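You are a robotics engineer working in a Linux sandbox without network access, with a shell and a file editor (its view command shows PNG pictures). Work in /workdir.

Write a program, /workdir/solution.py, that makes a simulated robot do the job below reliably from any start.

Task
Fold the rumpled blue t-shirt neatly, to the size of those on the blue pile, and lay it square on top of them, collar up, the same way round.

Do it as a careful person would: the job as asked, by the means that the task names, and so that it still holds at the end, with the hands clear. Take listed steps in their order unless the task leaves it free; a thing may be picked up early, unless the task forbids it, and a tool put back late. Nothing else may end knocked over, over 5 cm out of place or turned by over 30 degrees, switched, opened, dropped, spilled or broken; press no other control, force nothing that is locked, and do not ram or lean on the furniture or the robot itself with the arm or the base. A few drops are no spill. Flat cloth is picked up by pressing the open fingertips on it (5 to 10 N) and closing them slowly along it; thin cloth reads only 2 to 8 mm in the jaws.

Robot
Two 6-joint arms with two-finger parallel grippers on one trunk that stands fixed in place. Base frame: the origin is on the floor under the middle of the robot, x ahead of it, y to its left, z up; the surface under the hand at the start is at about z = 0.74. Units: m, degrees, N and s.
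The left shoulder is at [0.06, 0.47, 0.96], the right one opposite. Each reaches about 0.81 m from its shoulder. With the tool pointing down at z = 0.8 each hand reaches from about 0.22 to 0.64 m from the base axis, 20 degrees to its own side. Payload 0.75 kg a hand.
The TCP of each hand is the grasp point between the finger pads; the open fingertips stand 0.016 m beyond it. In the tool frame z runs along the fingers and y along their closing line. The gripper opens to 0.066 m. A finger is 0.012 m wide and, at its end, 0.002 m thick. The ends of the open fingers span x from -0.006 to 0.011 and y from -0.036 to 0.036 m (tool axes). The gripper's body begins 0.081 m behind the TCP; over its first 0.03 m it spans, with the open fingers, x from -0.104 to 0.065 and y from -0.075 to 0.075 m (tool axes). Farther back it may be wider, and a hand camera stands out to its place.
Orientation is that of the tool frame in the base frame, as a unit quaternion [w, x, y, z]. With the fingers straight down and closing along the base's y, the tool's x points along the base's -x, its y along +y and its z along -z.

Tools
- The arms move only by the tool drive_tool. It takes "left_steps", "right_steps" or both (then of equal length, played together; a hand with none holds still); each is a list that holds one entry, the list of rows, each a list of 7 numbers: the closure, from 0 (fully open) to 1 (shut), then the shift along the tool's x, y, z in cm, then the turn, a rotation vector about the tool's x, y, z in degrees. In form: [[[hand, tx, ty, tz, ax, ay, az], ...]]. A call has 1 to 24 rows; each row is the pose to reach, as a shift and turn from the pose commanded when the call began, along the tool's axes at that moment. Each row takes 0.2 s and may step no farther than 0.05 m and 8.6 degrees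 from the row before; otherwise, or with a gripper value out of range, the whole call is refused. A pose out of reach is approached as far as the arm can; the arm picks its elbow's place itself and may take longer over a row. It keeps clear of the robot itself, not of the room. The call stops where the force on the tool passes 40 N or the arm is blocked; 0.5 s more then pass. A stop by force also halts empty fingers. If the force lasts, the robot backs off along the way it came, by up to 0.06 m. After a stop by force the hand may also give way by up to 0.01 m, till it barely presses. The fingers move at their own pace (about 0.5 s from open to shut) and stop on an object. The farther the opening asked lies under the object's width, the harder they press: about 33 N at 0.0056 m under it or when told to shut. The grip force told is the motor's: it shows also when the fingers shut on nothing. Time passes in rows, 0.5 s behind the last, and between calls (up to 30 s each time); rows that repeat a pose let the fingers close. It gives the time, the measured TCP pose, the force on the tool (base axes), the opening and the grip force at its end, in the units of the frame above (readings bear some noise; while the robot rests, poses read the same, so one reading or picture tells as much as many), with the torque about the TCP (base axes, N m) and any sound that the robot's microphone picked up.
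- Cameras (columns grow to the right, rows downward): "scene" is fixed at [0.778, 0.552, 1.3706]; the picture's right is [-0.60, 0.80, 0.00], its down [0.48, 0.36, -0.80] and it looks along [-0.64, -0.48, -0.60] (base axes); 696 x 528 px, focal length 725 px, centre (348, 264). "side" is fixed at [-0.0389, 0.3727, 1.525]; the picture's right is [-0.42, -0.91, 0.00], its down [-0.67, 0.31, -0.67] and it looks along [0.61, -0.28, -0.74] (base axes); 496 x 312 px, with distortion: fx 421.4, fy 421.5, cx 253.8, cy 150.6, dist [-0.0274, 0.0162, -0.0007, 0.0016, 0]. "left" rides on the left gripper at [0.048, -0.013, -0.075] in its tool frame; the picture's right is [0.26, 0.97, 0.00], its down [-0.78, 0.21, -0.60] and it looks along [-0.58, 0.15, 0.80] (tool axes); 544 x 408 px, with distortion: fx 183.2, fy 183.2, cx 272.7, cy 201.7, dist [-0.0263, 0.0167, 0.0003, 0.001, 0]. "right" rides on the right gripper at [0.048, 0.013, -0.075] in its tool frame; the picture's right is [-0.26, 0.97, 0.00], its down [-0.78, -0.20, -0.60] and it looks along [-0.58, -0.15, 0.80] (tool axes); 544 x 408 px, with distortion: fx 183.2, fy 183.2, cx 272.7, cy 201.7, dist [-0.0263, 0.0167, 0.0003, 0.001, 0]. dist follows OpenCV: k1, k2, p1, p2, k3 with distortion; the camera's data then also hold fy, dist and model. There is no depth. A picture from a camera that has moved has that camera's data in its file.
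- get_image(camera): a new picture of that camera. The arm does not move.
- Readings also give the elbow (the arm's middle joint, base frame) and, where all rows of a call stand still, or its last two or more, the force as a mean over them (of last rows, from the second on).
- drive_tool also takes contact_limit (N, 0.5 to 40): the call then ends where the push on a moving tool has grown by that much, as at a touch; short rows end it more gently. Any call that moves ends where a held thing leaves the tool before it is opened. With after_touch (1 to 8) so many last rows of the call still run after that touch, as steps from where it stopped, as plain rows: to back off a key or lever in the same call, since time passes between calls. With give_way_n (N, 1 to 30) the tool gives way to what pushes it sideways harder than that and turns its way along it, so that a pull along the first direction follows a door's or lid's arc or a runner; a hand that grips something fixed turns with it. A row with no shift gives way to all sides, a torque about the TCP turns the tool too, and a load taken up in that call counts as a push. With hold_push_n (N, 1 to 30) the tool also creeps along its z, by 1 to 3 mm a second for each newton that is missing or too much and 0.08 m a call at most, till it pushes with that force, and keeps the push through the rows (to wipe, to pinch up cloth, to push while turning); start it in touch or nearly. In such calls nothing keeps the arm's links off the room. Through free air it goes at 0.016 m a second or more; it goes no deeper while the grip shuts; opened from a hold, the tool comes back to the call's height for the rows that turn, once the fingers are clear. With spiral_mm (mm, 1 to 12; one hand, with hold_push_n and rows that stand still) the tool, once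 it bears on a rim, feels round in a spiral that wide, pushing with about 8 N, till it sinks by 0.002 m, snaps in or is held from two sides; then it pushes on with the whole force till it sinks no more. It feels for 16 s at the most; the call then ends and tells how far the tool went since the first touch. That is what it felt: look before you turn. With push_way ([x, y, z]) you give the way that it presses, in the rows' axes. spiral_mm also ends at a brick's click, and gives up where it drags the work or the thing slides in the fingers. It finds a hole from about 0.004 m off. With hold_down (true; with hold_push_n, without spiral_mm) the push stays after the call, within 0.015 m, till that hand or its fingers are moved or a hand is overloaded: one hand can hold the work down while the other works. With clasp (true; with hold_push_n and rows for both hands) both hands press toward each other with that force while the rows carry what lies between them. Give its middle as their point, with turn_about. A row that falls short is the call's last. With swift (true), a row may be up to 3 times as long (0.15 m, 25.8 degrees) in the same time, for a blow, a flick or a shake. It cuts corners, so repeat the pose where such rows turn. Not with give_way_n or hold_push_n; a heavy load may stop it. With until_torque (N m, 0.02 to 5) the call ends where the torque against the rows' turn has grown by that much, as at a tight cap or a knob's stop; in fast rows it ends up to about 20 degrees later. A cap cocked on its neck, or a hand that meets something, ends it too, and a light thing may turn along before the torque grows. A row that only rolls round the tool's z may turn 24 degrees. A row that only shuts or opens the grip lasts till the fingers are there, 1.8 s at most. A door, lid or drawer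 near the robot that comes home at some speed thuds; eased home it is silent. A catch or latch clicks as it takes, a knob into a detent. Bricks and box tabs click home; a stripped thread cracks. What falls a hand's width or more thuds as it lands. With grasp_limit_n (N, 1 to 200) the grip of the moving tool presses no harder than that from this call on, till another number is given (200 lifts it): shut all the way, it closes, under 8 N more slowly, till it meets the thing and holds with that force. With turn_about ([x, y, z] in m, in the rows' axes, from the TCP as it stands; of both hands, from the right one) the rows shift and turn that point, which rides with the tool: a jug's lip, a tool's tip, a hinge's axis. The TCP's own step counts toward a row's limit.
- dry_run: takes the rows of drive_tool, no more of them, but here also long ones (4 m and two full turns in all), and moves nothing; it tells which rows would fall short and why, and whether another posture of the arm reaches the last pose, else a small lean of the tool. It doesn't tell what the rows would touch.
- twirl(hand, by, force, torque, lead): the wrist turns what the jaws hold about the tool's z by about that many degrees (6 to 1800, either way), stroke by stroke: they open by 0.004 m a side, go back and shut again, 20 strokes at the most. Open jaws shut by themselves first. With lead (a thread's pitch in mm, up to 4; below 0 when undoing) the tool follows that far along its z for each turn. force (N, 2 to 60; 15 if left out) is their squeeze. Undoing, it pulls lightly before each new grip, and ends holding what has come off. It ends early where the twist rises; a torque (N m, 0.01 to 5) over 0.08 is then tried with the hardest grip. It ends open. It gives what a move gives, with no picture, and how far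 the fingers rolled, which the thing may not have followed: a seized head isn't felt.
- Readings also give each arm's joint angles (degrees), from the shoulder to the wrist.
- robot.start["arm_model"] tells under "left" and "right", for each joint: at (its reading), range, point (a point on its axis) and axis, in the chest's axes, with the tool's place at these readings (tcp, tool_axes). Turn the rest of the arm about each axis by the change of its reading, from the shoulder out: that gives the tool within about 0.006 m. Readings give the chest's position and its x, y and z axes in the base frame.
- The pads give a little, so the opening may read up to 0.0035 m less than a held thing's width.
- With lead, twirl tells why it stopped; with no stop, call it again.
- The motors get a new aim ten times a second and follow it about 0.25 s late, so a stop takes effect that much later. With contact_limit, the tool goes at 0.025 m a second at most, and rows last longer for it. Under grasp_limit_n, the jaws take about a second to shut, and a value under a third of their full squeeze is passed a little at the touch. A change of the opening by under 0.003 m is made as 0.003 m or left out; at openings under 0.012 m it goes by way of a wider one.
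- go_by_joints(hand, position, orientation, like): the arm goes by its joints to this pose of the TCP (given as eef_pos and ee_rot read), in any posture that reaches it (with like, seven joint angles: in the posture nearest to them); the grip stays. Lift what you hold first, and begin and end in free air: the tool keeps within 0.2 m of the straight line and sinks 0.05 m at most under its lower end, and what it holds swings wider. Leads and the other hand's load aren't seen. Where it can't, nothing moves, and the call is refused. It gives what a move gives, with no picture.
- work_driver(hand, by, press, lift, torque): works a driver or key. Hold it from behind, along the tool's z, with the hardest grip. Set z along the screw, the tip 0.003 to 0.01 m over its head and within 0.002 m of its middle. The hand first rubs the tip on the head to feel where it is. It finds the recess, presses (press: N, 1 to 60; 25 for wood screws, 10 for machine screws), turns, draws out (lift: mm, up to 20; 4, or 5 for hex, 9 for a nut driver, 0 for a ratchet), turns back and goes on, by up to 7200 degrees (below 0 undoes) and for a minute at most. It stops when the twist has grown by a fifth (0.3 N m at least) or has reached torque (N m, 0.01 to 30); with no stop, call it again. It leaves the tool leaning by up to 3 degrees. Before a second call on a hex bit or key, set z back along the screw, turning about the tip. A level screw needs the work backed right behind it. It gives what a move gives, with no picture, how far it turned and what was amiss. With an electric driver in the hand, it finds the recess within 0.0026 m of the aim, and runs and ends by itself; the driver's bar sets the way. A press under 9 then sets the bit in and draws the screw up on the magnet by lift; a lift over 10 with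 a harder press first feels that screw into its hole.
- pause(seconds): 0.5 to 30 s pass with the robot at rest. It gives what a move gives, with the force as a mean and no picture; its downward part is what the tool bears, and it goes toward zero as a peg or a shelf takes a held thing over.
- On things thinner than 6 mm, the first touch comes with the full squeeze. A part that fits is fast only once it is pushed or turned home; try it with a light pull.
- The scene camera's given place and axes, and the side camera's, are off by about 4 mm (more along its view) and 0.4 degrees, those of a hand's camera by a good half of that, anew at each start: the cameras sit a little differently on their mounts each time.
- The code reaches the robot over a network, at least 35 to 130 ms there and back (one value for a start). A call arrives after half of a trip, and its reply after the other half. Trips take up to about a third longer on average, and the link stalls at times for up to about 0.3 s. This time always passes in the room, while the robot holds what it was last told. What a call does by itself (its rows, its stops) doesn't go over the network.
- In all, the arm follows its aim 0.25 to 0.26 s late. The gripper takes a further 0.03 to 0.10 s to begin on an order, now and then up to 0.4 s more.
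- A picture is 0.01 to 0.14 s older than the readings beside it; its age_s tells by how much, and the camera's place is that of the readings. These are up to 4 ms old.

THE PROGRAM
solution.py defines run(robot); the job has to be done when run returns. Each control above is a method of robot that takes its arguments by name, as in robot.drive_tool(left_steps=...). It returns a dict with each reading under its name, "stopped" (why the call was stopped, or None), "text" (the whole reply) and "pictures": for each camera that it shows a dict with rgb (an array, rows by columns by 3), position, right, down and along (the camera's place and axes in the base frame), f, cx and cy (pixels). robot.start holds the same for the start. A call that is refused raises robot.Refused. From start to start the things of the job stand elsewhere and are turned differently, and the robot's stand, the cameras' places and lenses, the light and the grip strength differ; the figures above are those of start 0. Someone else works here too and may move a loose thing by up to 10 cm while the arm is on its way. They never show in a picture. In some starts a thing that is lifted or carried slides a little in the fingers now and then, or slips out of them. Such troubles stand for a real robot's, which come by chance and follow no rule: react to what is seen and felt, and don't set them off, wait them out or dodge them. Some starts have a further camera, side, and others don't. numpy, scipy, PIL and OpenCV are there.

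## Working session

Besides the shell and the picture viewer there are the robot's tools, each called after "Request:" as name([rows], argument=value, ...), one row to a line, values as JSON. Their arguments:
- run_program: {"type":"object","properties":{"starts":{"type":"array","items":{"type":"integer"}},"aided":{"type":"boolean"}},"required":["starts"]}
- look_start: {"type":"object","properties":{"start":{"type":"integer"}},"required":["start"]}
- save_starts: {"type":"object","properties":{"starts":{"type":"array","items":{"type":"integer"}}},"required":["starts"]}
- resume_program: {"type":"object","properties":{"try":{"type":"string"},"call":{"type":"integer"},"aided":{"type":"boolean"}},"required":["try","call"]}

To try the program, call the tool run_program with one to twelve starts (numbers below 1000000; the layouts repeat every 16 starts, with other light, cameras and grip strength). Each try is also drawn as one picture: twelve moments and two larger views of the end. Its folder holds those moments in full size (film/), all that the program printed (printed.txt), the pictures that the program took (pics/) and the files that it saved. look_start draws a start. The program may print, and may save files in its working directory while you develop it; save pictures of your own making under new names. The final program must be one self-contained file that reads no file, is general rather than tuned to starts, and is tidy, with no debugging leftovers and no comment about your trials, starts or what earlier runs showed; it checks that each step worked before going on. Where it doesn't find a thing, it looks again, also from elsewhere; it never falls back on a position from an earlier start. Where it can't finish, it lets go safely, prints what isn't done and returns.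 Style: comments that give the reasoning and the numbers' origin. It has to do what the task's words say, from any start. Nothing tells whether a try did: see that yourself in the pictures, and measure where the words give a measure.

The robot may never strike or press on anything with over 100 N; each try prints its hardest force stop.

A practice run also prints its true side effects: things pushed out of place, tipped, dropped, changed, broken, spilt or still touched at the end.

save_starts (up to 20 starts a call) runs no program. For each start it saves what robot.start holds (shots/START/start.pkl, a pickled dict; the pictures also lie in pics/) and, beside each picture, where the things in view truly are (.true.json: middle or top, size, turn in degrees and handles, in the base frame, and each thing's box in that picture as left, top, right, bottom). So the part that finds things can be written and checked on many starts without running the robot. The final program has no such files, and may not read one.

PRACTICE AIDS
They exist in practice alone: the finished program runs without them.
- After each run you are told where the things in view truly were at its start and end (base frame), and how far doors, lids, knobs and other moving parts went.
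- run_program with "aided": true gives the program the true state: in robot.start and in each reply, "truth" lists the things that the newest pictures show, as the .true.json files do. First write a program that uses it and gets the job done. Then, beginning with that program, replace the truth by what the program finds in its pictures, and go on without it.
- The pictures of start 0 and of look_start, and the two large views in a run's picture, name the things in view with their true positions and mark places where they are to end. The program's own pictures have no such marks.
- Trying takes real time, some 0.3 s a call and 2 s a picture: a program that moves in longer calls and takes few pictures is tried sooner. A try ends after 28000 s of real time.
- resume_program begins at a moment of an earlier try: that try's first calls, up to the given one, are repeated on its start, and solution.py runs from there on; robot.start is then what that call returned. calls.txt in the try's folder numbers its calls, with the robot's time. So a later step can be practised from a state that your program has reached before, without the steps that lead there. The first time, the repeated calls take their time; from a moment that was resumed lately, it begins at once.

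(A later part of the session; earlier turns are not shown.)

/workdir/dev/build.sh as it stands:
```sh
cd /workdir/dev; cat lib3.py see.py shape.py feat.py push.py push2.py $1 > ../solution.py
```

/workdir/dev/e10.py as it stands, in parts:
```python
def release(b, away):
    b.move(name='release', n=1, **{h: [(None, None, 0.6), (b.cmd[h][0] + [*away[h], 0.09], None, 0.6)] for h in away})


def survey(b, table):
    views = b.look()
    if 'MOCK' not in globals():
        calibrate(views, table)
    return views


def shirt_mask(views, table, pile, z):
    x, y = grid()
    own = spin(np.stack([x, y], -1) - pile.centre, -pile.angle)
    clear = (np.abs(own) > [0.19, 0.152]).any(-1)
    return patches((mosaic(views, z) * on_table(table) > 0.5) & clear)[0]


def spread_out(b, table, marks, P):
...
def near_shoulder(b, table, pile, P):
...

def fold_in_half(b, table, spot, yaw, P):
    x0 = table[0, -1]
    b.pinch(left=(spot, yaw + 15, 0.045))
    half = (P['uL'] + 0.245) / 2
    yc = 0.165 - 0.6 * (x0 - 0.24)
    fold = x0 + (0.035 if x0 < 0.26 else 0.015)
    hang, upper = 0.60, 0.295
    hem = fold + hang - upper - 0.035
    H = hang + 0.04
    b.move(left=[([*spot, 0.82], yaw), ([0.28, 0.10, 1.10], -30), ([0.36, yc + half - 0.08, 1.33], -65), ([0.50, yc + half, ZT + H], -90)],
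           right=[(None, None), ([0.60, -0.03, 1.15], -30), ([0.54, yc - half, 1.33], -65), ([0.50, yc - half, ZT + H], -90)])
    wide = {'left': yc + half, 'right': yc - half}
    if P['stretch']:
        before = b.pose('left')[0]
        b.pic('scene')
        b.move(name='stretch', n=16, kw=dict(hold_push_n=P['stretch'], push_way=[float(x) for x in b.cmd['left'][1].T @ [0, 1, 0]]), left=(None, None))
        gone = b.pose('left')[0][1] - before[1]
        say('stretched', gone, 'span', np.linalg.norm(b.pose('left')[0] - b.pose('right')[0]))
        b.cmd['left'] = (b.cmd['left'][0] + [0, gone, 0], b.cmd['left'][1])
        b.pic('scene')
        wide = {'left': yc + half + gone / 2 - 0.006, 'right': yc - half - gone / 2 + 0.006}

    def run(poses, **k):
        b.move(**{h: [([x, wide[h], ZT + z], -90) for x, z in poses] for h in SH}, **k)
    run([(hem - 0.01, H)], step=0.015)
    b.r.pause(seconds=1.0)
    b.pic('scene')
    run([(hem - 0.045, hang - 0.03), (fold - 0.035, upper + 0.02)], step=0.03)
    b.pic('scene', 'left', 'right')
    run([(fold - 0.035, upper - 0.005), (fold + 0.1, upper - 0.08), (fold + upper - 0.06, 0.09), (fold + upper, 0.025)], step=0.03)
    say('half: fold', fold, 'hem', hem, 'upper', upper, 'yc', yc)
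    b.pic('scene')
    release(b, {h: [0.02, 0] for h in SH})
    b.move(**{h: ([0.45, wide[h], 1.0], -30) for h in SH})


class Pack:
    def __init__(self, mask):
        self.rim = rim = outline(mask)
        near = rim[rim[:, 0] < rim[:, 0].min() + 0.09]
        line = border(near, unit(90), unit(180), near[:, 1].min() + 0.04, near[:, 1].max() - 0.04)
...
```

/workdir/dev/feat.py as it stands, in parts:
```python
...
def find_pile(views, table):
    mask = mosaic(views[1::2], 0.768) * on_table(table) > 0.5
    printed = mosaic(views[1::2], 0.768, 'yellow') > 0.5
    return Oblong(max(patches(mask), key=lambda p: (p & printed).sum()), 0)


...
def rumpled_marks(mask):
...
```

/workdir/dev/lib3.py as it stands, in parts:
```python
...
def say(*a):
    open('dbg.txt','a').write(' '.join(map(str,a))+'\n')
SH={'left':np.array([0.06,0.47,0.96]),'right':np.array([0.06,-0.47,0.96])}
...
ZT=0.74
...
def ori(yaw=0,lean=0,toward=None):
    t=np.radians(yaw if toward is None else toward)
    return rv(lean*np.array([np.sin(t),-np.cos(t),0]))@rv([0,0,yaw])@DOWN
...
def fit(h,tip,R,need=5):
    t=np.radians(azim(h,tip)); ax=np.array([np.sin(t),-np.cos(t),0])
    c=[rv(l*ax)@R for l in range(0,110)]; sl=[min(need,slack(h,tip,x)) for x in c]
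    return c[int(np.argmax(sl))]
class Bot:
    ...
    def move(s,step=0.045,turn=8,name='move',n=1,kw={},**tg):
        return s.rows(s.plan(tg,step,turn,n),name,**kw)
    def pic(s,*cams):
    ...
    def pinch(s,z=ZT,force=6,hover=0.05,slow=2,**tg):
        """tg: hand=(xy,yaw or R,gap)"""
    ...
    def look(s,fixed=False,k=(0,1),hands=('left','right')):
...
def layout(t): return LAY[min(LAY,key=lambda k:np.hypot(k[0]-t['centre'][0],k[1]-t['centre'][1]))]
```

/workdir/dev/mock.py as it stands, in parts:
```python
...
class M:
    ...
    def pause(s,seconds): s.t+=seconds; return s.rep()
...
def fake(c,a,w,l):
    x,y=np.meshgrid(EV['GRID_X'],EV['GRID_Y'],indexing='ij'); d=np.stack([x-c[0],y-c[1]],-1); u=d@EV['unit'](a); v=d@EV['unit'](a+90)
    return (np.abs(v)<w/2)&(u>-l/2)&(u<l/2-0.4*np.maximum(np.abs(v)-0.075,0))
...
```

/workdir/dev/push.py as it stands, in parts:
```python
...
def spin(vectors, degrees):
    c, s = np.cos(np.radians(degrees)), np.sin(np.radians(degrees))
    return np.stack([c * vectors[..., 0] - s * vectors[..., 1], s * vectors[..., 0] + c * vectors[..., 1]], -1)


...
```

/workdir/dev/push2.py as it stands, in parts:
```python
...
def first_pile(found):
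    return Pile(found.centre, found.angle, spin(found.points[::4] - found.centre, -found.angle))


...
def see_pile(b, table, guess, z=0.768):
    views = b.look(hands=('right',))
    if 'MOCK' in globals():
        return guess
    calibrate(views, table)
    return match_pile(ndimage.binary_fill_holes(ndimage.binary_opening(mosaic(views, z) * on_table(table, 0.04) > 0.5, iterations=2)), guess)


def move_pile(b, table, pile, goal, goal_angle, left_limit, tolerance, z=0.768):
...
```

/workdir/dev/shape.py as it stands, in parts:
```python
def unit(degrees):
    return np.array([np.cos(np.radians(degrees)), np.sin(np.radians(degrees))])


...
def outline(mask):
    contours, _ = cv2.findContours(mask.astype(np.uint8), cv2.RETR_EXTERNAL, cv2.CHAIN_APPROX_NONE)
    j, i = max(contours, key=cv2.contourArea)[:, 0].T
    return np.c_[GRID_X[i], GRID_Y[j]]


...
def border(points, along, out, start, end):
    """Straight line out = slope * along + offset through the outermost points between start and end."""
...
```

```bash
cd /workdir; cat dev/push2.py; sed -n 1,200p dev/push.py; for s in 0 3 6 8 15; do grep -E "^ *(match|push|plan)" runs/012_start$s/dbg.txt | cut -c1-160; echo; done
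```

```text
class Pile:
    def __init__(self, centre, angle, shape):
        self.centre, self.angle, self.shape = np.array(centre), angle, shape
        self.up, self.left = unit(angle), unit(angle + 90)

    def at(self, up, left):
        return self.centre + up * self.up + left * self.left


def first_pile(found):
    return Pile(found.centre, found.angle, spin(found.points[::4] - found.centre, -found.angle))


def match_pile(mask, guess):
    edge = mask ^ ndimage.binary_erosion(mask)
    apart = np.minimum(ndimage.distance_transform_edt(~edge) * CELL, 0.012)
    centre, angle = guess.centre, guess.angle
    for reach, swing, n in ((0.1, 20, 29), (0.008, 2, 9)):
        steps = np.linspace(-1, 1, n)
        shifts = np.stack(np.meshgrid(steps, steps), -1).reshape(-1, 1, 2) * reach
        best = []
        for a in angle + swing * steps:
            index = (centre + shifts + spin(guess.shape, a) - [GRID_X[0], GRID_Y[0]]) / CELL
            cost = ndimage.map_coordinates(apart, np.moveaxis(index, -1, 0), order=1, cval=0.012).mean(1)
            best.append((cost.min(), a, centre + shifts[np.argmin(cost), 0]))
        cost, angle, centre = min(best, key=lambda t: t[0])
    say('   match', round(cost * 1000, 1))
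    return Pile(centre, angle, guess.shape)


def see_pile(b, table, guess, z=0.768):
    views = b.look(hands=('right',))
    if 'MOCK' in globals():
        return guess
    calibrate(views, table)
    return match_pile(ndimage.binary_fill_holes(ndimage.binary_opening(mosaic(views, z) * on_table(table, 0.04) > 0.5, iterations=2)), guess)


def move_pile(b, table, pile, goal, goal_angle, left_limit, tolerance, z=0.768):
    for _ in range(6):
        miss = np.linalg.norm(pile.centre - goal), abs(pile.angle - goal_angle)
        say('pile at', pile.centre, round(pile.angle, 1), 'goal', goal, goal_angle)
        pushes = plan_pushes(pile.centre, pile.angle, goal, goal_angle, table, left_limit)
        if (miss[0] < tolerance[0] and miss[1] < tolerance[1]) or not pushes:
            break
        guess = push(b, pile.centre, pile.angle, *pushes[0])
        say('pushed', pushes[0], 'expect', guess)
        pile = see_pile(b, table, Pile(*guess, pile.shape), z)
    return pile


HALF = np.array([0.183, 0.143])
GYRATION = 0.121


def spin(vectors, degrees):
    c, s = np.cos(np.radians(degrees)), np.sin(np.radians(degrees))
    return np.stack([c * vectors[..., 0] - s * vectors[..., 1], s * vectors[..., 0] + c * vectors[..., 1]], -1)


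def slide(centre, angle, spot, normal, length):
    """Pose of the pile after a push at `spot` along `normal` (its own axes) has moved its middle by `length`."""
    turned = np.degrees(length * (spot[..., 0] * normal[..., 1] - spot[..., 1] * normal[..., 0]) / GYRATION ** 2)
    chord = length * np.sinc(turned / 360)
    return centre + spin(normal, angle + turned / 2) * chord[..., None], angle + turned


def plan_pushes(centre, angle, goal, goal_angle, table, left_limit):
    faces = [((s, -side * HALF[1]), (0, side)) for side in (1, -1) for s in np.linspace(-0.13, 0.10, 9)]
    faces += [((-end * HALF[0], s), (end, 0)) for end in (1, -1) for s in np.linspace(-0.09, 0.09, 7)]
    lengths = np.r_[0, np.arange(0.01, 0.15, 0.01)]
    spot, normal = (np.repeat(np.array(part, float), len(lengths), 0) for part in zip(*faces))
    length = np.tile(lengths, len(faces))
    corners = np.array([[0.15, 0.137], [0.15, -0.137], [-0.177, 0.137], [-0.177, -0.137]])
    centres, angles, costs, plans = np.array([centre]), np.array([angle]), np.zeros(1), np.zeros((1, 0), int)
    for _ in range(3):
        total = costs[:, None] + 0.05 * length + 0.007 * (length > 0)
        for share in (0, 0.5, 1):
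            c, a = slide(centres[:, None], angles[:, None], spot, normal, share * length)
            tip = c + spin(spot - 0.02 * normal, a)
            over = [np.linalg.norm(tip - SH['right'][:2], axis=-1) - 0.655, 0.285 - tip[..., 0], tip[..., 1] + 0.03 - left_limit]
            if share:
                rim = c[..., None, :] + spin(corners, a[..., None])
                over += [rim[..., 1].max(-1) - left_limit, 0.225 - rim[..., 0].min(-1), table[1, -1] - 0.05 - rim[..., 1].min(-1)]
            total = total + np.maximum(over, 0).sum(0) * (length > 0)
        miss = np.hypot(np.linalg.norm(c - goal, axis=-1), 0.12 * np.radians(a - goal_angle))
        rank = np.where((length > 0) | (np.arange(len(length)) == 0), total + miss, 9)
        i, j = np.unravel_index(np.argsort(rank, axis=None)[:400], rank.shape)
        centres, angles, costs, plans = c[i, j], a[i, j], total[i, j], np.c_[plans[i], j]
    return [(spot[i], normal[i], length[i]) for i in plans[0] if length[i]]


def push(b, centre, angle, spot, normal, length):
    way = heading(normal)
    flip = 180 * round((azim('right', centre + spin(spot, angle)) - angle - way - 0.5 * (slide(centre, angle, spot, normal, length)[1] - angle)) / 180)

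    def pose(share, back, z):
        c, a = slide(centre, angle, spot, normal, share * length)
        tip = [*(c + spin(spot - back * normal, a)), z]
        lean = 15 * np.clip((tip[0] - 0.28) / 0.06, 0, 1) if unit(a + way)[0] > 0.3 else 15
        return tip, fit('right', tip, ori(a + way + flip, lean, a + way), 4), 0
    b.move(name='push over', step=[0.045, 0.045, 0.02], right=[([*b.cmd['right'][0][:2], max(0.9, b.cmd['right'][0][2])], None, 0), pose(0, 0.035, 0.88), pose(0, 0.035, 0.765)])
    off = b.pose('right')[0][2] - 0.765
    z = 0.75 - np.clip(off, -0.01, 0.015)
    b.move(name='push', step=0.015, turn=5, right=[pose(0, 0.035, z)] + [pose(share, 0.008, z) for share in np.linspace(0, 1, 7)])
    b.move(name='push off', step=0.03, right=[pose(1, 0.035, 0.76), pose(1, 0.04, 0.88)])
    return slide(centre, angle, spot, normal, length)


def see_pile(b, table, guess, left_limit, z=0.768):
    views = b.look(hands=('right',))
    if 'MOCK' in globals():
        return Oblong(fake(guess[0], guess[1], 0.275, 0.354), guess[1])
    calibrate(views, table)
    mask = (mosaic(views, z) * on_table(table, 0.04) > 0.5) & (grid()[1] < left_limit)
    printed = mosaic(views, z, 'yellow') > 0.5
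    return Oblong(max(patches(mask), key=lambda p: (p & printed).sum()), guess[1])


def move_pile(b, table, pile, goal, goal_angle, left_limit, tolerance, z=0.768):
    for _ in range(5):
        miss = np.linalg.norm(pile.centre - goal), abs(pile.angle - goal_angle)
        say('pile at', pile.centre, round(pile.angle, 1), 'size', round(pile.width, 3), round(pile.length, 3), 'goal', goal, goal_angle)
        pushes = plan_pushes(pile.centre, pile.angle, goal, goal_angle, table, left_limit)
        if (miss[0] < tolerance[0] and miss[1] < tolerance[1]) or not pushes:
            break
        guess = push(b, pile.centre, pile.angle, *pushes[0])
        say('pushed', pushes, 'expect', guess)
        pile = see_pile(b, table, guess, left_limit + 0.02, z)
    return pile
pushed (array([0.07125, 0.143  ]), array([ 0., -1.]), np.float64(0.08)) expect (array([ 0.44606601, -0.36421427]), np.float64(-21.106318971720288))
   match 1.6
pushed (array([-0.10125, -0.143  ]), array([0., 1.]), np.float64(0.05)) expect (array([ 0.47062779, -0.31780584]), np.float64(-39.48922789182582))
   match 1.8
pushed (array([-0.183,  0.06 ]), array([1., 0.]), np.float64(0.04)) expect (array([ 0.49927927, -0.34565388]), np.float64(-48.88133709416156))
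   match 1.8
pushed (array([0.1  , 0.143]), array([ 0., -1.]), np.float64(0.01)) expect (array([ 0.48265052, -0.34513843]), np.float64(-50.43757307132526))
   match 2.1
pushed (array([ 0.183, -0.09 ]), array([-1.,  0.]), np.float64(0.05)) expect (array([ 0.45680839, -0.3025642 ]), np.float64(-67.54777782570477))
   match 2.7

pushed (array([0.1  , 0.143]), array([ 0., -1.]), np.float64(0.06999999999999999)) expect (array([ 0.4478065 , -0.36477047]), np.float64(-25.929600932459486))
   match 3.2
pushed (array([-0.10125, -0.143  ]), array([0., 1.]), np.float64(0.06999999999999999)) expect (array([ 0.48835196, -0.30640866]), np.float64(-46.52281627775008)
   match 3.8
pushed (array([0.1  , 0.143]), array([ 0., -1.]), np.float64(0.02)) expect (array([ 0.47092977, -0.32826114]), np.float64(-54.42100251779177))
   match 3.4
pushed (array([-0.183,  0.06 ]), array([1., 0.]), np.float64(0.01)) expect (array([ 0.48112194, -0.33611245]), np.float64(-52.91188696123285))
   match 4.1
pushed (array([-0.183,  0.03 ]), array([1., 0.]), np.float64(0.02)) expect (array([ 0.48070774, -0.34306342]), np.float64(-54.75991426181679))
   match 4.1
pushed (array([ 0.183, -0.09 ]), array([-1.,  0.]), np.float64(0.03)) expect (array([ 0.45399505, -0.3071841 ]), np.float64(-63.96889425730164))
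   match 4.0

pushed (array([0.07125, 0.143  ]), array([ 0., -1.]), np.float64(0.08)) expect (array([ 0.44260924, -0.41724856]), np.float64(-21.633450371666616))
   match 2.0
pushed (array([-0.10125, -0.143  ]), array([0., 1.]), np.float64(0.08)) expect (array([ 0.48642841, -0.34659993]), np.float64(-52.33181892954975))
   match 2.1
pushed (array([ 0.183, -0.09 ]), array([-1.,  0.]), np.float64(0.05)) expect (array([ 0.45962984, -0.31255237]), np.float64(-68.94202368392926))
   match 2.8

pushed (array([0.1  , 0.143]), array([ 0., -1.]), np.float64(0.060000000000000005)) expect (array([ 0.44671051, -0.40454354]), np.float64(-22.797314644848463))
   match 2.4
pushed (array([-0.10125, -0.143  ]), array([0., 1.]), np.float64(0.06999999999999999)) expect (array([ 0.48487884, -0.34740888]), np.float64(-45.31910141871049)
   match 2.0
pushed (array([-0.183,  0.06 ]), array([1., 0.]), np.float64(0.02)) expect (array([ 0.49414747, -0.3521255 ]), np.float64(-46.22944173416408))
   match 2.1
pushed (array([-0.183,  0.06 ]), array([1., 0.]), np.float64(0.01)) expect (array([ 0.49606947, -0.35405893]), np.float64(-46.22032617760516))
   match 2.0
pushed (array([ 0.183, -0.09 ]), array([-1.,  0.]), np.float64(0.060000000000000005)) expect (array([ 0.46015553, -0.30097513]), np.float64(-65.92400045428914))
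   match 2.6
pushed (array([-0.183, -0.03 ]), array([1., 0.]), np.float64(0.05)) expect (array([ 0.46875924, -0.33202913]), np.float64(-57.19678934568645))
   match 1.8

pushed (array([0.07125, 0.143  ]), array([ 0., -1.]), np.float64(0.08)) expect (array([ 0.44302363, -0.37095889]), np.float64(-20.901543123094424))
   match 1.4
pushed (array([-0.10125, -0.143  ]), array([0., 1.]), np.float64(0.08)) expect (array([ 0.48930168, -0.30844772]), np.float64(-53.528483109548986))
   match 2.2
pushed (array([0.1  , 0.143]), array([ 0., -1.]), np.float64(0.02)) expect (array([ 0.46531501, -0.32634532]), np.float64(-61.355240778162106))
   match 2.3
pushed (array([ 0.183, -0.09 ]), array([-1.,  0.]), np.float64(0.02)) expect (array([ 0.45467159, -0.30832345]), np.float64(-67.89932267991391))
   match 2.3
```

```bash
cd /workdir; for r in 001 002 003 004 005 006 007 008 009 010 011 012; do n=$(ls -d runs/${r}_* | wc -l); d=$(ls -d runs/${r}_* | head -1); echo "$r n=$n $(grep -E '^\[' $d/dbg.txt | head -1 | cut -c1-40) ... $(grep -E '^\[' $d/dbg.txt | tail -1| cut -c1-40)"; done; grep -E "^\[" runs/012_start3/dbg.txt | cut -c1-40 | tr '\n' ' '; nproc; uptime
```

```text
001 n=0  ... 
002 n=1  ... 
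003 n=4  ... 
004 n=12 [1 look t=1.6 real=2]  ... [28 look t=32.8 real=632] 
005 n=12 [1 look t=1.7 real=2]  ... [24 look t=30.4 real=435] 
006 n=12 [1 look t=1.6 real=3]  ... [90 look t=126.6 real=1805] 
007 n=12 [1 look t=1.6 real=2]  ... [100 look t=147.7 real=1745] 
008 n=4 [1 move t=2.2 real=3]  ... [23 move t=35.8 real=51] 
009 n=12 [1 look t=1.6 real=2]  ... [116 look t=217.7 real=1878] 
010 n=1 [1 move t=1.7 real=1]  ... [30 move t=65.5 real=59] 
011 n=12 [1 look t=1.6 real=2]  ... [137 look t=202.9 real=1211] 
012 n=12 [1 look t=1.6 real=3]  ... [143 look t=245.0 real=4017] 
[1 look t=1.6 real=3]  [4 look t=3.2 real=8]  [7 over t=7.3 real=18]  [8 down t=8.6 real=35]  [11 shut t=11.5 real=136]  [12 move t=16.1 real=315]  [13 move t=20.9 real=444]  [14 move t=22.3 real=482]  [15 release t=23.9 real=528]  [16 look t=27.2 real=594]  [18 look t=29.1 real=632]  [21 over t=32.1 real=684]  [22 down t=33.3 real=703]  [24 shut t=40.5 real=834]  [25 move t=45.9 real=930]  [26 move t=47.2 real=949]  [28 move t=52.9 real=1035]  [32 move t=57.4 real=1164]  [34 release t=59.1 real=1209]  [35 move t=61.6 real=1213]  [36 look t=63.6 real=1217]  [39 look t=65.3 real=1225]  [42 push over t=70.5 real=1240]  [43 push t=74.3 real=1330]  [44 push off t=76.4 real=1334]  [45 look t=78.8 real=1339]  [47 look t=80.2 real=1344]  [49 push over t=85.3 real=1351]  [50 push t=89.2 real=1369]  [51 push off t=91.3 real=1380]  [52 look t=93.8 real=1384]  [54 look t=95.2 real=1387]  [56 push over t=99.9 real=1395]  [57 push t=102.4 real=1417]  [58 push off t=104.3 real=1425]  [59 look t=107.1 real=1428]  [61 look t=108.7 real=1432]  [63 push over t=114.8 real=1441]  [64 push t=117.7 real=1448]  [65 push off t=119.7 real=1454]  [66 look t=123.6 real=1459]  [68 look t=124.9 real=1463]  [70 push over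 t=130.8 real=1471]  [71 push t=133.4 real=1483]  [72 push off t=135.5 real=1488]  [73 look t=139.1 real=1492]  [75 look t=140.5 real=1495]  [77 push over t=145.9 real=1504]  [78 push t=148.5 real=1528]  [79 push off t=150.6 real=1542]  [80 look t=153.6 real=1546]  [82 look t=155.2 real=1549]  [84 over t=158.6 real=1555]  [85 down t=159.6 real=1569]  [87 shut t=169.0 real=1779]  [89 undo t=171.2 real=1832]  [91 over t=172.5 real=1844]  [92 down t=173.6 real=1853]  [94 shut t=178.5 real=1959]  [96 undo t=185.6 real=2107]  [98 over t=186.9 real=2116]  [99 down t=188.2 real=2128]  [101 shut t=193.3 real=2269]  [103 undo t=200.9 real=2463]  [105 move t=203.1 real=2476]  [106 over t=206.1 real=2485]  [107 down t=207.2 real=2506]  [109 shut t=217.3 real=2920]  [111 undo t=219.3 real=3001]  [113 over t=220.7 real=3023]  [114 down t=221.7 real=3033]  [116 shut t=227.7 real=3222]  [118 undo t=229.7 real=3276]  [120 over t=231.0 real=3296]  [121 down t=231.9 real=3306]  [123 shut t=239.4 real=3508]  [125 over t=243.0 real=3622]  [126 down t=244.2 real=3657]  [128 shut t=246.8 real=3719]  [129 move t=248.9 real=3770]  [133 move t=253.2 real=3839]  [136 move t=256.9 real=3900]  [141 move t=262.7 real=4005]  [146 move t=267.3 real=4080]  [150 release t=271.9 real=4166]  [151 move t=275.4 real=4179]  [152 look t=277.7 real=4182]  [155 look t=279.3 real=4189]  2
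 06:59:45 up  8:38,  0 users,  load average: 0.02, 0.06, 0.01ls: cannot access 'runs/001_*': No such file or directory
ls: cannot access 'runs/001_*': No such file or directory
grep: /dbg.txt: No such file or directory
grep: /dbg.txt: No such file or directory
grep: runs/002_start0/dbg.txt: No such file or directory
grep: runs/002_start0/dbg.txt: No such file or directory
grep: runs/003_start2/dbg.txt: No such file or directory
grep: runs/003_start2/dbg.txt: No such file or directory
```

```bash
cd /workdir; cat dev/see.py dev/shape.py dev/feat.py dev/mock.py
```

```text
import numpy as np, cv2
from scipy import ndimage
from scipy.optimize import least_squares
from scipy.spatial.transform import Rotation

TABLE_Z = 0.74
CELL = 0.002
GRID_X = np.arange(0.10, 1.00, CELL)
GRID_Y = np.arange(-0.64, 0.80, CELL)


def turn(rotvec_deg):
    return Rotation.from_rotvec(np.radians(rotvec_deg)).as_matrix()


class View:
    """One picture with its camera, sorted into blue, yellow and hidden pixels."""

    def __init__(self, picture, pivot=None):
        self.rgb = cv2.GaussianBlur(picture['rgb'].astype(np.float32), (0, 0), 0.8) + 1
        self.place = np.array(picture['position'], float)
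        self.axes = np.array([picture['right'], picture['down'], picture['along']], float).T
        self.lens = np.array([[picture['f'], 0, picture['cx']],
                              [0, picture.get('fy', picture['f']), picture['cy']], [0, 0, 1]], float)
        self.dist = np.array(picture.get('dist', [0] * 5), float)
        self.pivot = self.place if pivot is None else np.array(pivot, float)
        self.on_hand = pivot is not None
        self.error = np.zeros(3)
        self.sort_pixels()

    def pose(self, error=None):
        fix = turn(self.error if error is None else error)
        return self.pivot + fix @ (self.place - self.pivot), fix @ self.axes

    def rays(self, pixels):
        flat = cv2.undistortPoints(np.array(pixels, np.float64).reshape(-1, 1, 2), self.lens, self.dist)[:, 0]
        return np.c_[flat, np.ones(len(flat))]

    def on_plane(self, rays, z, error=None):
        place, axes = self.pose(error)
        way = rays @ axes.T
        return place[:2] + way[:, :2] * ((z - place[2]) / np.minimum(way[:, 2], -1e-3))[:, None]

    def project(self, points):
        place, axes = self.pose()
        q = (np.asarray(points, float) - place) @ axes
        x, y = (q[..., i] / np.maximum(q[..., 2], 1e-6) for i in (0, 1))
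        r2 = np.minimum(x * x + y * y, 5)
        k1, k2, p1, p2, k3 = self.dist
        k = 1 + r2 * (k1 + r2 * (k2 + r2 * k3))
        u = (x * k + 2 * p1 * x * y + p2 * (r2 + 2 * x * x)) * self.lens[0, 0] + self.lens[0, 2]
        v = (y * k + p1 * (r2 + 2 * y * y) + 2 * p2 * x * y) * self.lens[1, 1] + self.lens[1, 2]
        return np.where((r2 < 5)[..., None], np.stack([u, v], -1), -99).astype(np.float32)

    def sample(self, image, points):
        pixels = self.project(points)
        return cv2.remap(image.astype(np.float32), pixels[..., 0], pixels[..., 1], cv2.INTER_LINEAR)

    def sort_pixels(self):
        x, y = np.meshgrid(np.arange(0.3, 0.85, 0.01), np.arange(-0.45, 0.55, 0.01))
        seen = self.sample(self.rgb, np.stack([x, y, np.full_like(x, TABLE_Z)], -1)).reshape(-1, 3)
        seen = seen[seen.min(1) > 0.5]
        seen = seen if len(seen) else self.rgb.reshape(-1, 3)
        level = seen.min(1)
        self.white = np.median(seen[level >= 0.85 * np.percentile(level, 95)], 0)
        red, green, blue = np.moveaxis(self.rgb / self.white, -1, 0)
        self.light = (red + green + blue) / 3
        self.blueness = (blue - red) / (blue + red)
        self.yellow = ((red - blue) / (red + blue) > 0.15) & (green > 0.6)
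        self.hidden = np.zeros(red.shape, bool)
        if self.on_hand:
            dark = (blue < 0.42) & ((self.blueness < 0.22) | (blue < 0.2))
            dark = ndimage.binary_opening(dark, np.ones((5, 5)))
            u, v = np.meshgrid(np.arange(red.shape[1]), np.arange(red.shape[0]))
            side = np.abs(u - self.lens[0, 2]) / self.lens[0, 0]
            down = (v - self.lens[1, 2]) / self.lens[1, 1]
            dark &= down > np.maximum(-0.32 + 0.2 * side, 2.0 * (side - 0.95))
            self.hidden = ndimage.binary_dilation(np.maximum.accumulate(dark, 0), iterations=4)
        self.cloth = ((self.blueness > 0.15) | self.yellow) & ~self.hidden

    def table_edges(self):
        """Rays to the pixels on each straight table edge: {(axis, outward sign): rays}."""
        level = np.log(cv2.GaussianBlur(self.light, (0, 0), 1.0))
        du, dv = (cv2.Sobel(level, cv2.CV_32F, *d) / 8 for d in ((1, 0), (0, 1)))
        slope = np.hypot(du, dv)
        taken = ndimage.binary_dilation(self.cloth, iterations=4) | self.hidden
        plain = (np.abs(self.blueness) < 0.08) & (self.light > 0.6) & ~taken
        limit = max(0.008, 3.5 * np.median(slope[plain & (self.light > 0.85)]))
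        labels, _ = ndimage.label(ndimage.binary_opening(plain & (slope < limit), np.ones((3, 3))))
        x, y = np.meshgrid(np.arange(0.38, 0.8, 0.01), np.arange(-0.4, 0.5, 0.01))
        u, v = self.project(np.stack([x, y, np.full_like(x, TABLE_Z)], -1)).reshape(-1, 2).astype(int).T
        inside = (u >= 0) & (v >= 0) & (u < level.shape[1]) & (v < level.shape[0])
        votes = np.bincount(labels[v[inside], u[inside]], minlength=1)
        top = np.isin(labels, [i for i in np.nonzero(votes >= 8)[0] if i])
        v, u = np.nonzero((slope > limit) & ~taken & ndimage.binary_dilation(top, iterations=7))
        pixels = np.c_[u, v].astype(float)
        inward = np.c_[du[v, u], dv[v, u]] / slope[v, u][:, None]
        at = lambda image, step: ndimage.map_coordinates(image, (pixels + step * inward)[:, ::-1].T, order=1)
        ahead, here, behind = at(slope, 1), slope[v, u], at(slope, -1)
        keep = (here > ahead) & (here >= behind) & (np.maximum(at(top * 1.0, 5), at(top * 1.0, 8)) > 0.5)
        pixels = pixels + inward * (0.5 * (ahead - behind) / np.maximum(2 * here - ahead - behind, 1e-9))[:, None]
        pixels, inward = pixels[keep], inward[keep]
        if len(pixels) < 30:
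            return {}
        rays = self.rays(pixels)
        spot = self.on_plane(rays, TABLE_Z)
        along = self.on_plane(self.rays(pixels + inward[:, ::-1] * [1, -1]), TABLE_Z) - spot
        normal = along[:, ::-1] * [1, -1] / (np.linalg.norm(along, axis=1)[:, None] + 1e-9)
        normal *= np.sign(np.sum(normal * (spot - self.on_plane(self.rays(pixels + inward), TABLE_Z)), 1))[:, None]
        edges, rng = {}, np.random.default_rng(0)
        for axis, sign, low, high in ((0, -1, 0.1, 0.42), (0, 1, 0.72, 1.3), (1, -1, -0.95, -0.35), (1, 1, 0.45, 1.0)):
            chosen = (sign * normal[:, axis] > 0.9) & (spot[:, axis] > low) & (spot[:, axis] < high)
            if chosen.sum() < 30:
                continue
            r = rays[chosen]
            lines = np.cross(*r[rng.integers(len(r), size=(2, 300))])
            lines /= np.linalg.norm(lines[:, :2], axis=1)[:, None] + 1e-12
            near = (np.abs(lines @ r.T) * self.lens[0, 0] < 0.8) & (np.abs(lines).sum(1) > 0.5)[:, None]
            best = near[np.argmax(near.sum(1))]
            if best.sum() >= 30:
                edges[axis, sign] = r[best]
        return edges


def calibrate(views, table):
    """Turns each view so that the table's edges come out square; refines `table` where it is empty."""
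    edges = [view.table_edges() for view in views]
    sides = sorted({side for found in edges for side in found} - set(table))

    def misfit(values, index, side):
        view, rays = views[index], edges[index][side][::3]
        where = table[side] if side in table else values[3 * len(views) + sides.index(side)]
        place, axes = view.pose(values[3 * index:3 * index + 3])
        point = np.array([where, where, TABLE_Z]) - place
        line = np.cross(point, np.eye(3)[1 - side[0]]) @ axes
        return rays @ line / np.linalg.norm(line[:2]) * view.lens[0, 0]

    pairs = [(i, side) for i, found in enumerate(edges) for side in found]
    values = np.r_[np.zeros(3 * len(views)),
                   [np.median(np.concatenate([v.on_plane(e[side], TABLE_Z)[:, side[0]]
                                              for v, e in zip(views, edges) if side in e])) for side in sides]]
    spread = np.repeat([3.0 if view.on_hand else 0.1 for view in views], 3)
    while True:
        fit = least_squares(lambda x: np.concatenate([x[:len(spread)] / spread] + [misfit(x, *p) for p in pairs]),
                            values, loss='soft_l1')
        rms = [np.sqrt(np.mean(misfit(fit.x, *p) ** 2)) for p in pairs]
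        if not pairs or max(rms) < 3:
            break
        pairs.pop(int(np.argmax(rms)))
    for i, view in enumerate(views):
        view.error = fit.x[3 * i:3 * i + 3]
        view.edges = {side: (len(edges[i][side]), round(r, 1)) for (k, side), r in zip(pairs, rms) if k == i}
        view.all_edges = edges[i]
    table.update(zip(sides, fit.x[3 * len(views):]))


def mosaic(views, z, what='cloth'):
    x, y = np.meshgrid(GRID_X, GRID_Y, indexing='ij')
    points = np.stack([x, y, np.full_like(x, z)], -1)
    total, weight = 0, 1e-9
    for view in views:
        way = points - view.pose()[0]
        valid = view.sample(~view.hidden, points) > 0.99
        w = valid * (way[..., 2] ** 2 / np.sum(way ** 2, -1)) ** 3 * np.clip(ndimage.distance_transform_edt(valid) / 10, 0, 1)
        image = view.sample(getattr(view, what), points)
        w = w[..., None] if image.ndim == 3 else w
        total, weight = total + w * image, weight + w
    return total / weight


def unit(degrees):
    return np.array([np.cos(np.radians(degrees)), np.sin(np.radians(degrees))])


def heading(vector):
    return float(np.degrees(np.arctan2(vector[1], vector[0])))


def cells(mask):
    i, j = np.nonzero(mask)
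    return np.c_[GRID_X[i], GRID_Y[j]]


def outline(mask):
    contours, _ = cv2.findContours(mask.astype(np.uint8), cv2.RETR_EXTERNAL, cv2.CHAIN_APPROX_NONE)
    j, i = max(contours, key=cv2.contourArea)[:, 0].T
    return np.c_[GRID_X[i], GRID_Y[j]]


def patches(mask, least=0.02):
    labels, count = ndimage.label(ndimage.binary_fill_holes(ndimage.binary_opening(mask, iterations=2)))
    sizes = np.bincount(labels.ravel()) * CELL ** 2
    return [labels == i for i in np.argsort(-sizes) if i and sizes[i] > least]


def extreme(points, way):
    reach = points @ way
    return points[reach > reach.max() - 0.002].mean(0)


def border(points, along, out, start, end):
    """Straight line out = slope * along + offset through the outermost points between start and end."""
    a, o = points @ along, points @ out
    steps = np.arange(start, end, 0.005)
    rim = np.array([(s, o[np.abs(a - s) < 0.003].max()) for s in steps if (np.abs(a - s) < 0.003).any()])
    i, j = np.triu_indices(len(rim), len(rim) // 3)
    slope = np.median((rim[j, 1] - rim[i, 1]) / (rim[j, 0] - rim[i, 0]))
    return np.array([slope, np.median(rim[:, 1] - slope * rim[:, 0])])


class Oblong:
    """A folded shirt's outline; `up` points to the collar, `left` to the left of that."""

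    def __init__(self, mask, guess):
        self.points = outline(mask)
        self.area = mask.sum() * CELL ** 2
        angle = cv2.minAreaRect(self.points.astype(np.float32))[2]
        self.angle = guess + (angle - guess + 45) % 90 - 45
        for _ in range(2):
            self.fit()
            self.angle += np.degrees(self.left_edge[0] - self.right_edge[0]) / 2
        self.fit()

    def fit(self):
        self.up, self.left = unit(self.angle), unit(self.angle + 90)
        a, b = self.points @ self.up, self.points @ self.left
        start, end = a.min() + 0.04, a.max() - 0.06
        self.left_edge = border(self.points, self.up, self.left, start, end)
        self.right_edge = border(self.points, self.up, -self.left, start, end)
        self.foot_edge = border(self.points, self.left, -self.up, b.min() + 0.04, b.max() - 0.04)
        half = (start + end) / 2
        left, right = np.polyval(self.left_edge, half), -np.polyval(self.right_edge, half)
        self.width, self.axis = left - right, (left + right) / 2
        self.foot = -np.polyval(self.foot_edge, self.axis)
        self.length = a.max() - self.foot
        self.centre = self.at(self.length / 2, 0)

    def at(self, up, left):
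        return (self.foot + up) * self.up + (self.axis + left) * self.left

    def side(self, sign, up):
        """The point of the left (+1) or right (-1) edge that far from the foot."""
        near = self.points[np.abs(self.points @ self.up - self.foot - up) < 0.012]
        return self.at(up, sign * (near @ self.left * sign).max() - self.axis)


def on_table(table, beyond=0.01):
    x, y = np.meshgrid(GRID_X, GRID_Y, indexing='ij')
    return (x > table[0, -1] - beyond) & (x < table[0, 1] - 0.03) & (y > table[1, -1] - beyond) & (y < table[1, 1] + beyond)


def grid():
    return np.meshgrid(GRID_X, GRID_Y, indexing='ij')


def find_pile(views, table):
    mask = mosaic(views[1::2], 0.768) * on_table(table) > 0.5
    printed = mosaic(views[1::2], 0.768, 'yellow') > 0.5
    return Oblong(max(patches(mask), key=lambda p: (p & printed).sum()), 0)


def find_shirt(views, table, pile, z):
    x, y = grid()
    clear = x * pile.left[0] + y * pile.left[1] > pile.axis + pile.width / 2 + 0.012
    return patches((mosaic(views, z) * on_table(table) > 0.5) & clear)[0]


def rumpled_marks(mask):
    rim = outline(mask)
    along = np.linalg.eigh(np.cov(cells(mask).T))[1][:, 1]
    along *= np.sign(along[1])
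    far = np.array([along[1], -along[0]])
    slope = border(rim, along, far, (rim @ along).min() + 0.05, (rim @ along).max() - 0.05)[0]
    yaw = heading(far) - np.degrees(np.arctan(slope)) - 2.2
    return yaw, extreme(rim, unit(yaw + 32)), extreme(rim, unit(yaw - 123)), extreme(rim, unit(yaw - 43))


class Spread:
    """The shirt face down, far flap folded: u runs away from the robot, v from the hem to the neck."""

    def __init__(self, mask):
        self.rim = rim = outline(mask)
        self.yaw = 0
        for _ in range(3):
            u, v = unit(self.yaw), unit(self.yaw - 90)
            foot = (rim @ v).min()
            side = border(rim, v, -u, foot + 0.04, foot + 0.33)
            near = -np.polyval(side, foot)
            hem = border(rim, u, -v, near + 0.02, near + 0.24)
            self.corner = near * u - np.polyval(hem, near) * v
            self.neck = extreme(rim[(rim - self.corner) @ u < 0.25], unit(self.yaw - 100))
            self.yaw = heading(self.neck - self.corner) + 90 - np.degrees(np.arctan2(0.172, 0.666))
        self.u, self.v = unit(self.yaw), unit(self.yaw - 90)
        self.origin = self.corner + 0.25 * self.u
        self.own = (rim - self.origin) @ np.array([self.u, self.v]).T
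        self.far = border(rim - self.origin, self.v, self.u, 0.04, 0.58)

    def at(self, u, v):
        return self.origin + u * self.u + v * self.v

    def top(self, u):
        return self.own[np.abs(self.own[:, 0] - u) < 0.004, 1].max()
import sys,pickle,json,os,numpy as np
from scipy.spatial.transform import Rotation as Rot
class Refused(Exception): pass
class M:
    Refused=Refused
    def __init__(s,n):
        s.start=pickle.load(open(f'/workdir/shots/{n}/start.pkl','rb')); s.st={k:v for k,v in s.start.items() if k!='pictures'}
        s.truth=[x for c in ('left','right','scene') for x in json.load(open(f'/workdir/shots/{n}/pics/000_{c}.true.json'))['things']]
        s.start['truth']=s.truth; s.t=0
    def rep(s): return dict(s.st,t=round(s.t,1),stopped=None,text='',truth=s.truth)
    def drive_tool(s,**k):
        for h in('left','right'):
            if h+'_steps' not in k: continue
            rows=np.array(k[h+'_steps'][0]); assert len(rows)<=24
            q=s.st[h+'_ee_rot']; R=Rot.from_quat([*q[1:],q[0]]); f=3 if k.get('swift') else 1
            d=np.diff(np.vstack([np.zeros(3),rows[:,1:4]]),axis=0); assert np.linalg.norm(d,axis=1).max()<=5*f,('step',h,np.linalg.norm(d,axis=1).max())
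            rs=Rot.from_rotvec(np.radians(np.vstack([np.zeros(3),rows[:,4:]]))); assert np.degrees((rs[:-1].inv()*rs[1:]).magnitude()).max()<=8.6*f,('turn',h)
            s.st[h+'_eef_pos']=list(np.array(s.st[h+'_eef_pos'])+R.apply(rows[-1,1:4]/100)); q=(R*rs[-1]).as_quat(); s.st[h+'_ee_rot']=[q[3],*q[:3]]
            s.st[h+'_gripper_width']=max(0.003,0.066*(1-rows[-1,0])); n=len(rows)
        s.t+=0.2*n+0.6; return s.rep()
    def go_by_joints(s,hand,position,orientation,**k):
        s.st[hand+'_eef_pos']=position; s.st[hand+'_ee_rot']=orientation; s.t+=2; return s.rep()
    def pause(s,seconds): s.t+=seconds; return s.rep()
    def get_image(s,camera):
        if camera not in s.start['pictures']: raise Refused()
        return dict(s.rep(),pictures={camera:s.start['pictures'][camera]})
EV={}
exec(open('/workdir/dev/ev.py').read().split("if __name__")[0],EV); exec(open('/workdir/dev/shape.py').read(),EV)
def mockdata(L):
    table={}; out=[]
    for g in EV['looks'](f'/workdir/runs/005_start{L}')[:2]:
        V=EV['views_of'](g); EV['calibrate'](V,table); out.append(V)
    return table,out
def fake(c,a,w,l):
    x,y=np.meshgrid(EV['GRID_X'],EV['GRID_Y'],indexing='ij'); d=np.stack([x-c[0],y-c[1]],-1); u=d@EV['unit'](a); v=d@EV['unit'](a+90)
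    return (np.abs(v)<w/2)&(u>-l/2)&(u<l/2-0.4*np.maximum(np.abs(v)-0.075,0))
os.makedirs('/tmp/mock',exist_ok=True); os.chdir('/tmp/mock')
for n in sys.argv[1:] or [0]:
    if os.path.exists('dbg.txt'): os.remove('dbg.txt')
    g={'MOCK':mockdata,'fake':fake}; exec(compile(open('/workdir/solution.py').read(),'solution.py','exec'),g); m=M(n); g['run'](m)
    print(n,'t',round(m.t,1)); print(''.join(l for l in open('dbg.txt') if '!!' in l),end='')
```

```bash
cd /workdir; python - <<'EOF'
s=open('dev/e10.py').read()
head=s[:s.index('def fold_in_half')]
new='''def fold_in_half(b, table, spot, yaw, P):
    x0 = table[0, -1]
    b.pinch(left=(spot, yaw + 15, 0.045))
    yc = 0.185
    wide = {'left': yc + P['uL'], 'right': yc - P['uR']}
    fold = x0 + 0.06
    hang, upper = 0.60, P['upper']
    hem = fold + hang - upper - 0.035
    H = hang + 0.04
    b.move(left=[([*spot, 0.82], yaw), ([0.28, 0.10, 1.10], -30), ([0.36, wide['left'] - 0.08, 1.33], -65), ([0.50, wide['left'], ZT + H], -90)],
           right=[(None, None), ([0.60, -0.03, 1.15], -30), ([0.54, wide['right'] + 0.02, 1.33], -65), ([0.50, wide['right'], ZT + H], -90)])

    def run(poses, **k):
        b.move(**{h: [([x, wide[h], ZT + z], -90) for x, z in poses] for h in SH}, **k)
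    run([(hem - 0.01, H)], step=0.015)
    b.pic('scene')
    run([(hem - 0.045, hang - 0.03), (fold - 0.035, upper + 0.02)], step=0.03)
    b.pic('scene')
    run([(fold - 0.035, upper - 0.005), (fold + 0.1, upper - 0.08), (fold + upper - 0.06, 0.09), (fold + upper, 0.025)], step=0.03)
    say('half: fold', fold, 'hem', hem, 'upper', upper, 'yc', yc)
    release(b, {h: [0.02, 0] for h in SH})
    b.move(**{h: ([0.45, wide[h], 1.0], -30) for h in SH})


class Pack:
    def __init__(self, mask):
        self.rim = rim = outline(mask)
        near = rim[rim[:, 0] < rim[:, 0].min() + 0.09]
        line = border(near, unit(90), unit(180), near[:, 1].min() + 0.04, near[:, 1].max() - 0.04)
        self.yaw = np.degrees(np.arctan(line[0]))
        self.origin = np.array([-line[1], 0])
        self.own = own = spin(rim - self.origin, -self.yaw)
        band = own[np.abs(own[:, 0] - 0.04) < 0.015, 1]
        self.right, self.left = band.min(), band.max()
        self.middle = (self.left + self.right) / 2
        self.length = own[np.abs(own[:, 1] - self.middle) < 0.12, 0].max()
        say('pack', round(self.yaw, 1), self.at(0, self.right).round(3), self.at(0, self.left).round(3), 'width', round(self.left - self.right, 3), 'length', round(self.length, 3))

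    def at(self, up, left):
        return self.origin + spin(np.array([up, left]), self.yaw)

    def foot(self, left):
        return self.own[np.abs(self.own[:, 1] - left) < 0.008, 0].min()


def see_pack(b, table, pile, fake_x):
    if 'MOCK' in globals():
        b.look()
        return Pack(fake((fake_x + 0.178, 0.17), 0, 0.5, 0.355))
    return Pack(shirt_mask(survey(b, table), table, pile, 0.746))


def shake_out(b, table, K, P):
    side = {'left': 1, 'right': -1}
    spots = {h: K.at(K.foot(K.middle + 0.21 * side[h]) + P['delta'], K.middle + 0.21 * side[h]) for h in SH}
    b.pinch(**{h: (spots[h], K.yaw - 90 * side[h], P['gap']) for h in SH})
    foot = max(0.28, table[0, -1] + 0.012)
    yc = 0.16
    mid = (spots['left'] + spots['right']) / 2

    def pose(h, x, y, z):
        return [x, y + side[h] * (0.21 + P['taut']), ZT + z], -90 * side[h]
    b.move(step=0.035, **{h: [([*spots[h], ZT + 0.05], None), pose(h, mid[0] + 0.12, mid[1], 0.27), pose(h, foot + 0.30, yc, 0.43), pose(h, foot + 0.37, yc, 0.42)] for h in SH})
    b.r.pause(seconds=0.8)
    b.pic('scene', 'side', 'left', 'right')
    b.move(step=0.025, **{h: [pose(h, foot + 0.37, yc, 0.385), pose(h, foot + 0.31, yc, 0.335), pose(h, foot + 0.02, yc, 0.05), pose(h, foot + 0.005, yc, 0.018)] for h in SH})
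    release(b, {h: [0, 0] for h in SH})


def lay_on_pile(b, table, pile, K, P):
    line = K.middle - 0.137
    spot = K.at(0.66 - K.length - P['inside'], line)
    b.pinch(force=P['force'], slow=P['slow'], right=(spot, K.yaw + 28, 0.066))
    b.pic('right')
    foot = K.at(K.foot(line) + 0.008, line)
    b.pinch(left=(foot, ori(K.yaw - 90, 12), 0.045))
    held = {'left': foot, 'right': spot}
    span = np.linalg.norm(foot - spot) + 0.004
    ups = {'left': 0.008 - K.length / 2, 'right': 0.008 - K.length / 2 + span}
    yaws = {'left': -90, 'right': 0}
    pleat = {'left': 0.005, 'right': 0.025}
    top = 0.78
    say('span', span)

    def pose(h, w, z, lean=0):
        way = np.array([max(0.137 - w, 0) * (z < 0.3), -z])
        w, z = [w, z] + pleat[h] * way / np.linalg.norm(way)
        tip = [*pile.at(ups[h], w), top + z]
        return tip, fit(h, tip, ori(pile.angle + yaws[h], lean * (h == 'right'), pile.angle + 90))

    def air(h, x, y, z, psi):
        tip = [*(np.array([x, y]) + (0.5 if h == 'right' else -0.5) * span * unit(psi)), z - pleat[h]]
        return tip, fit(h, tip, ori(psi + yaws[h]))
    mid = (foot + spot) / 2
    b.move(step=0.03, **{h: [([*held[h], 0.79], None), air(h, mid[0], mid[1] + 0.01, 1.03, K.yaw)] for h in SH})
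    b.pic('scene', 'side', 'left', 'right')
    b.move(step=0.03, **{h: [air(h, mid[0], mid[1] + 0.03, 1.15, K.yaw - 10), air(h, 0.42, -0.03, 1.32, -30)] for h in SH})
    w = lambda z: 0.137 - (z - 0.255) + P['lead']
    b.move(step=0.025, turn=5, **{h: [pose(h, w(0.52), 0.545)] for h in SH})
    b.r.pause(seconds=1.0)
    b.pic('scene', 'side', 'left', 'right')
    b.move(step=0.025, **{h: [pose(h, w(0.51), 0.50), pose(h, 0.165, 0.227 + P['lead'] - 0.015)] for h in SH})
    b.pic('scene', 'side', 'left', 'right')
    way = [[(0.11, 0.19, 0), (0.02, 0.10, 10), (-0.07, 0.05, 20)], [(0.10, 0.22, 0), (0.0, 0.14, 10), (-0.08, 0.07, 20)]][P['path']]
    b.move(step=0.025, **{h: [pose(h, *p) for p in way + [(P['end'], 0.025, 30)]] for h in SH})
    b.pic('left', 'right', 'side')
    away = -pile.left
    b.move(name='release', n=[1, 2, 1], **{h: [(None, None, 0.55), (b.cmd[h][0] + [*(0.02 * away), 0.02], None, 0.55), (b.cmd[h][0] + [*(0.02 * away), 0.12], None, 0.55)] for h in SH})
    b.move(left=([0.38, 0.05, 1.02], ori(-40, 10, -40), 1), right=([0.42, -0.3, 1.02], ori(-30), 1))


def run(robot):
    b = Bot(robot)
    L = layout(b.truth)
    n = {1: 0, 10: 1, 12: 2, 13: 3, 4: 4, 0: 5}.get(L, L)
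    P = dict(along=0.25, uL=0.24, uR=(0.285, 0.275)[n % 2], upper=0.27, delta=(0.008, 0.02, 0.008)[n % 3], gap=(0.045, 0.045, 0.03)[n % 3], taut=(0.002, 0.007)[n % 2],
             inside=0.04, force=6, slow=(8, 4)[n % 2], lead=(0.03, 0.045)[n // 3 % 2], path=n % 2, end=-0.132, psi=-68)
    say('layout', L, P)
    table = {}
    mock = 'MOCK' in globals()
    if mock:
        table, looks = MOCK(L)
        views = (b.look(), looks[0])[1]
    else:
        views = survey(b, table)
    home = pile = first_pile(find_pile(views, table))
    say('table', table, 'pile', pile.centre, pile.angle)
    spread_out(b, table, rumpled_marks(shirt_mask(views, table, pile, 0.748)), P)
    fold_in_half(b, table, *near_shoulder(b, table, pile, P), P)
    x0 = table[0, -1]
    K = see_pack(b, table, pile, x0 + 0.06)
    if not 0.24 < K.length < 0.45 or K.left - K.right < 0.42:
        return
    shake_out(b, table, K, P)
    K = see_pack(b, table, pile, max(0.275, x0 + 0.01))
    if not 0.3 < K.length < 0.45 or K.left - K.right < 0.42:
        return
    pile = move_pile(b, table, pile, np.array([0.46 + 0.4 * (x0 - 0.24), -0.31]), P['psi'], -0.09, (0.022, 8))
    if abs(pile.angle - P['psi']) > 20:
        return
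    K = see_pack(b, table, pile, max(0.275, x0 + 0.01))
    lay_on_pile(b, table, pile, K, P)
    say('laid on', pile.centre, pile.angle)
    pile = see_pile(b, table, pile, 0.78)
    b.pic('side', 'scene')
    move_pile(b, table, pile, home.centre, home.angle, 0.3, (0.02, 8), 0.78)
    b.look()
'''
open('dev/e11.py','w').write(head+new)
EOF
sh dev/build.sh e11.py; python dev/mock.py 0 4 14
```

```text
0 t 213.8
4 t 200.2
14 t 191.0
```

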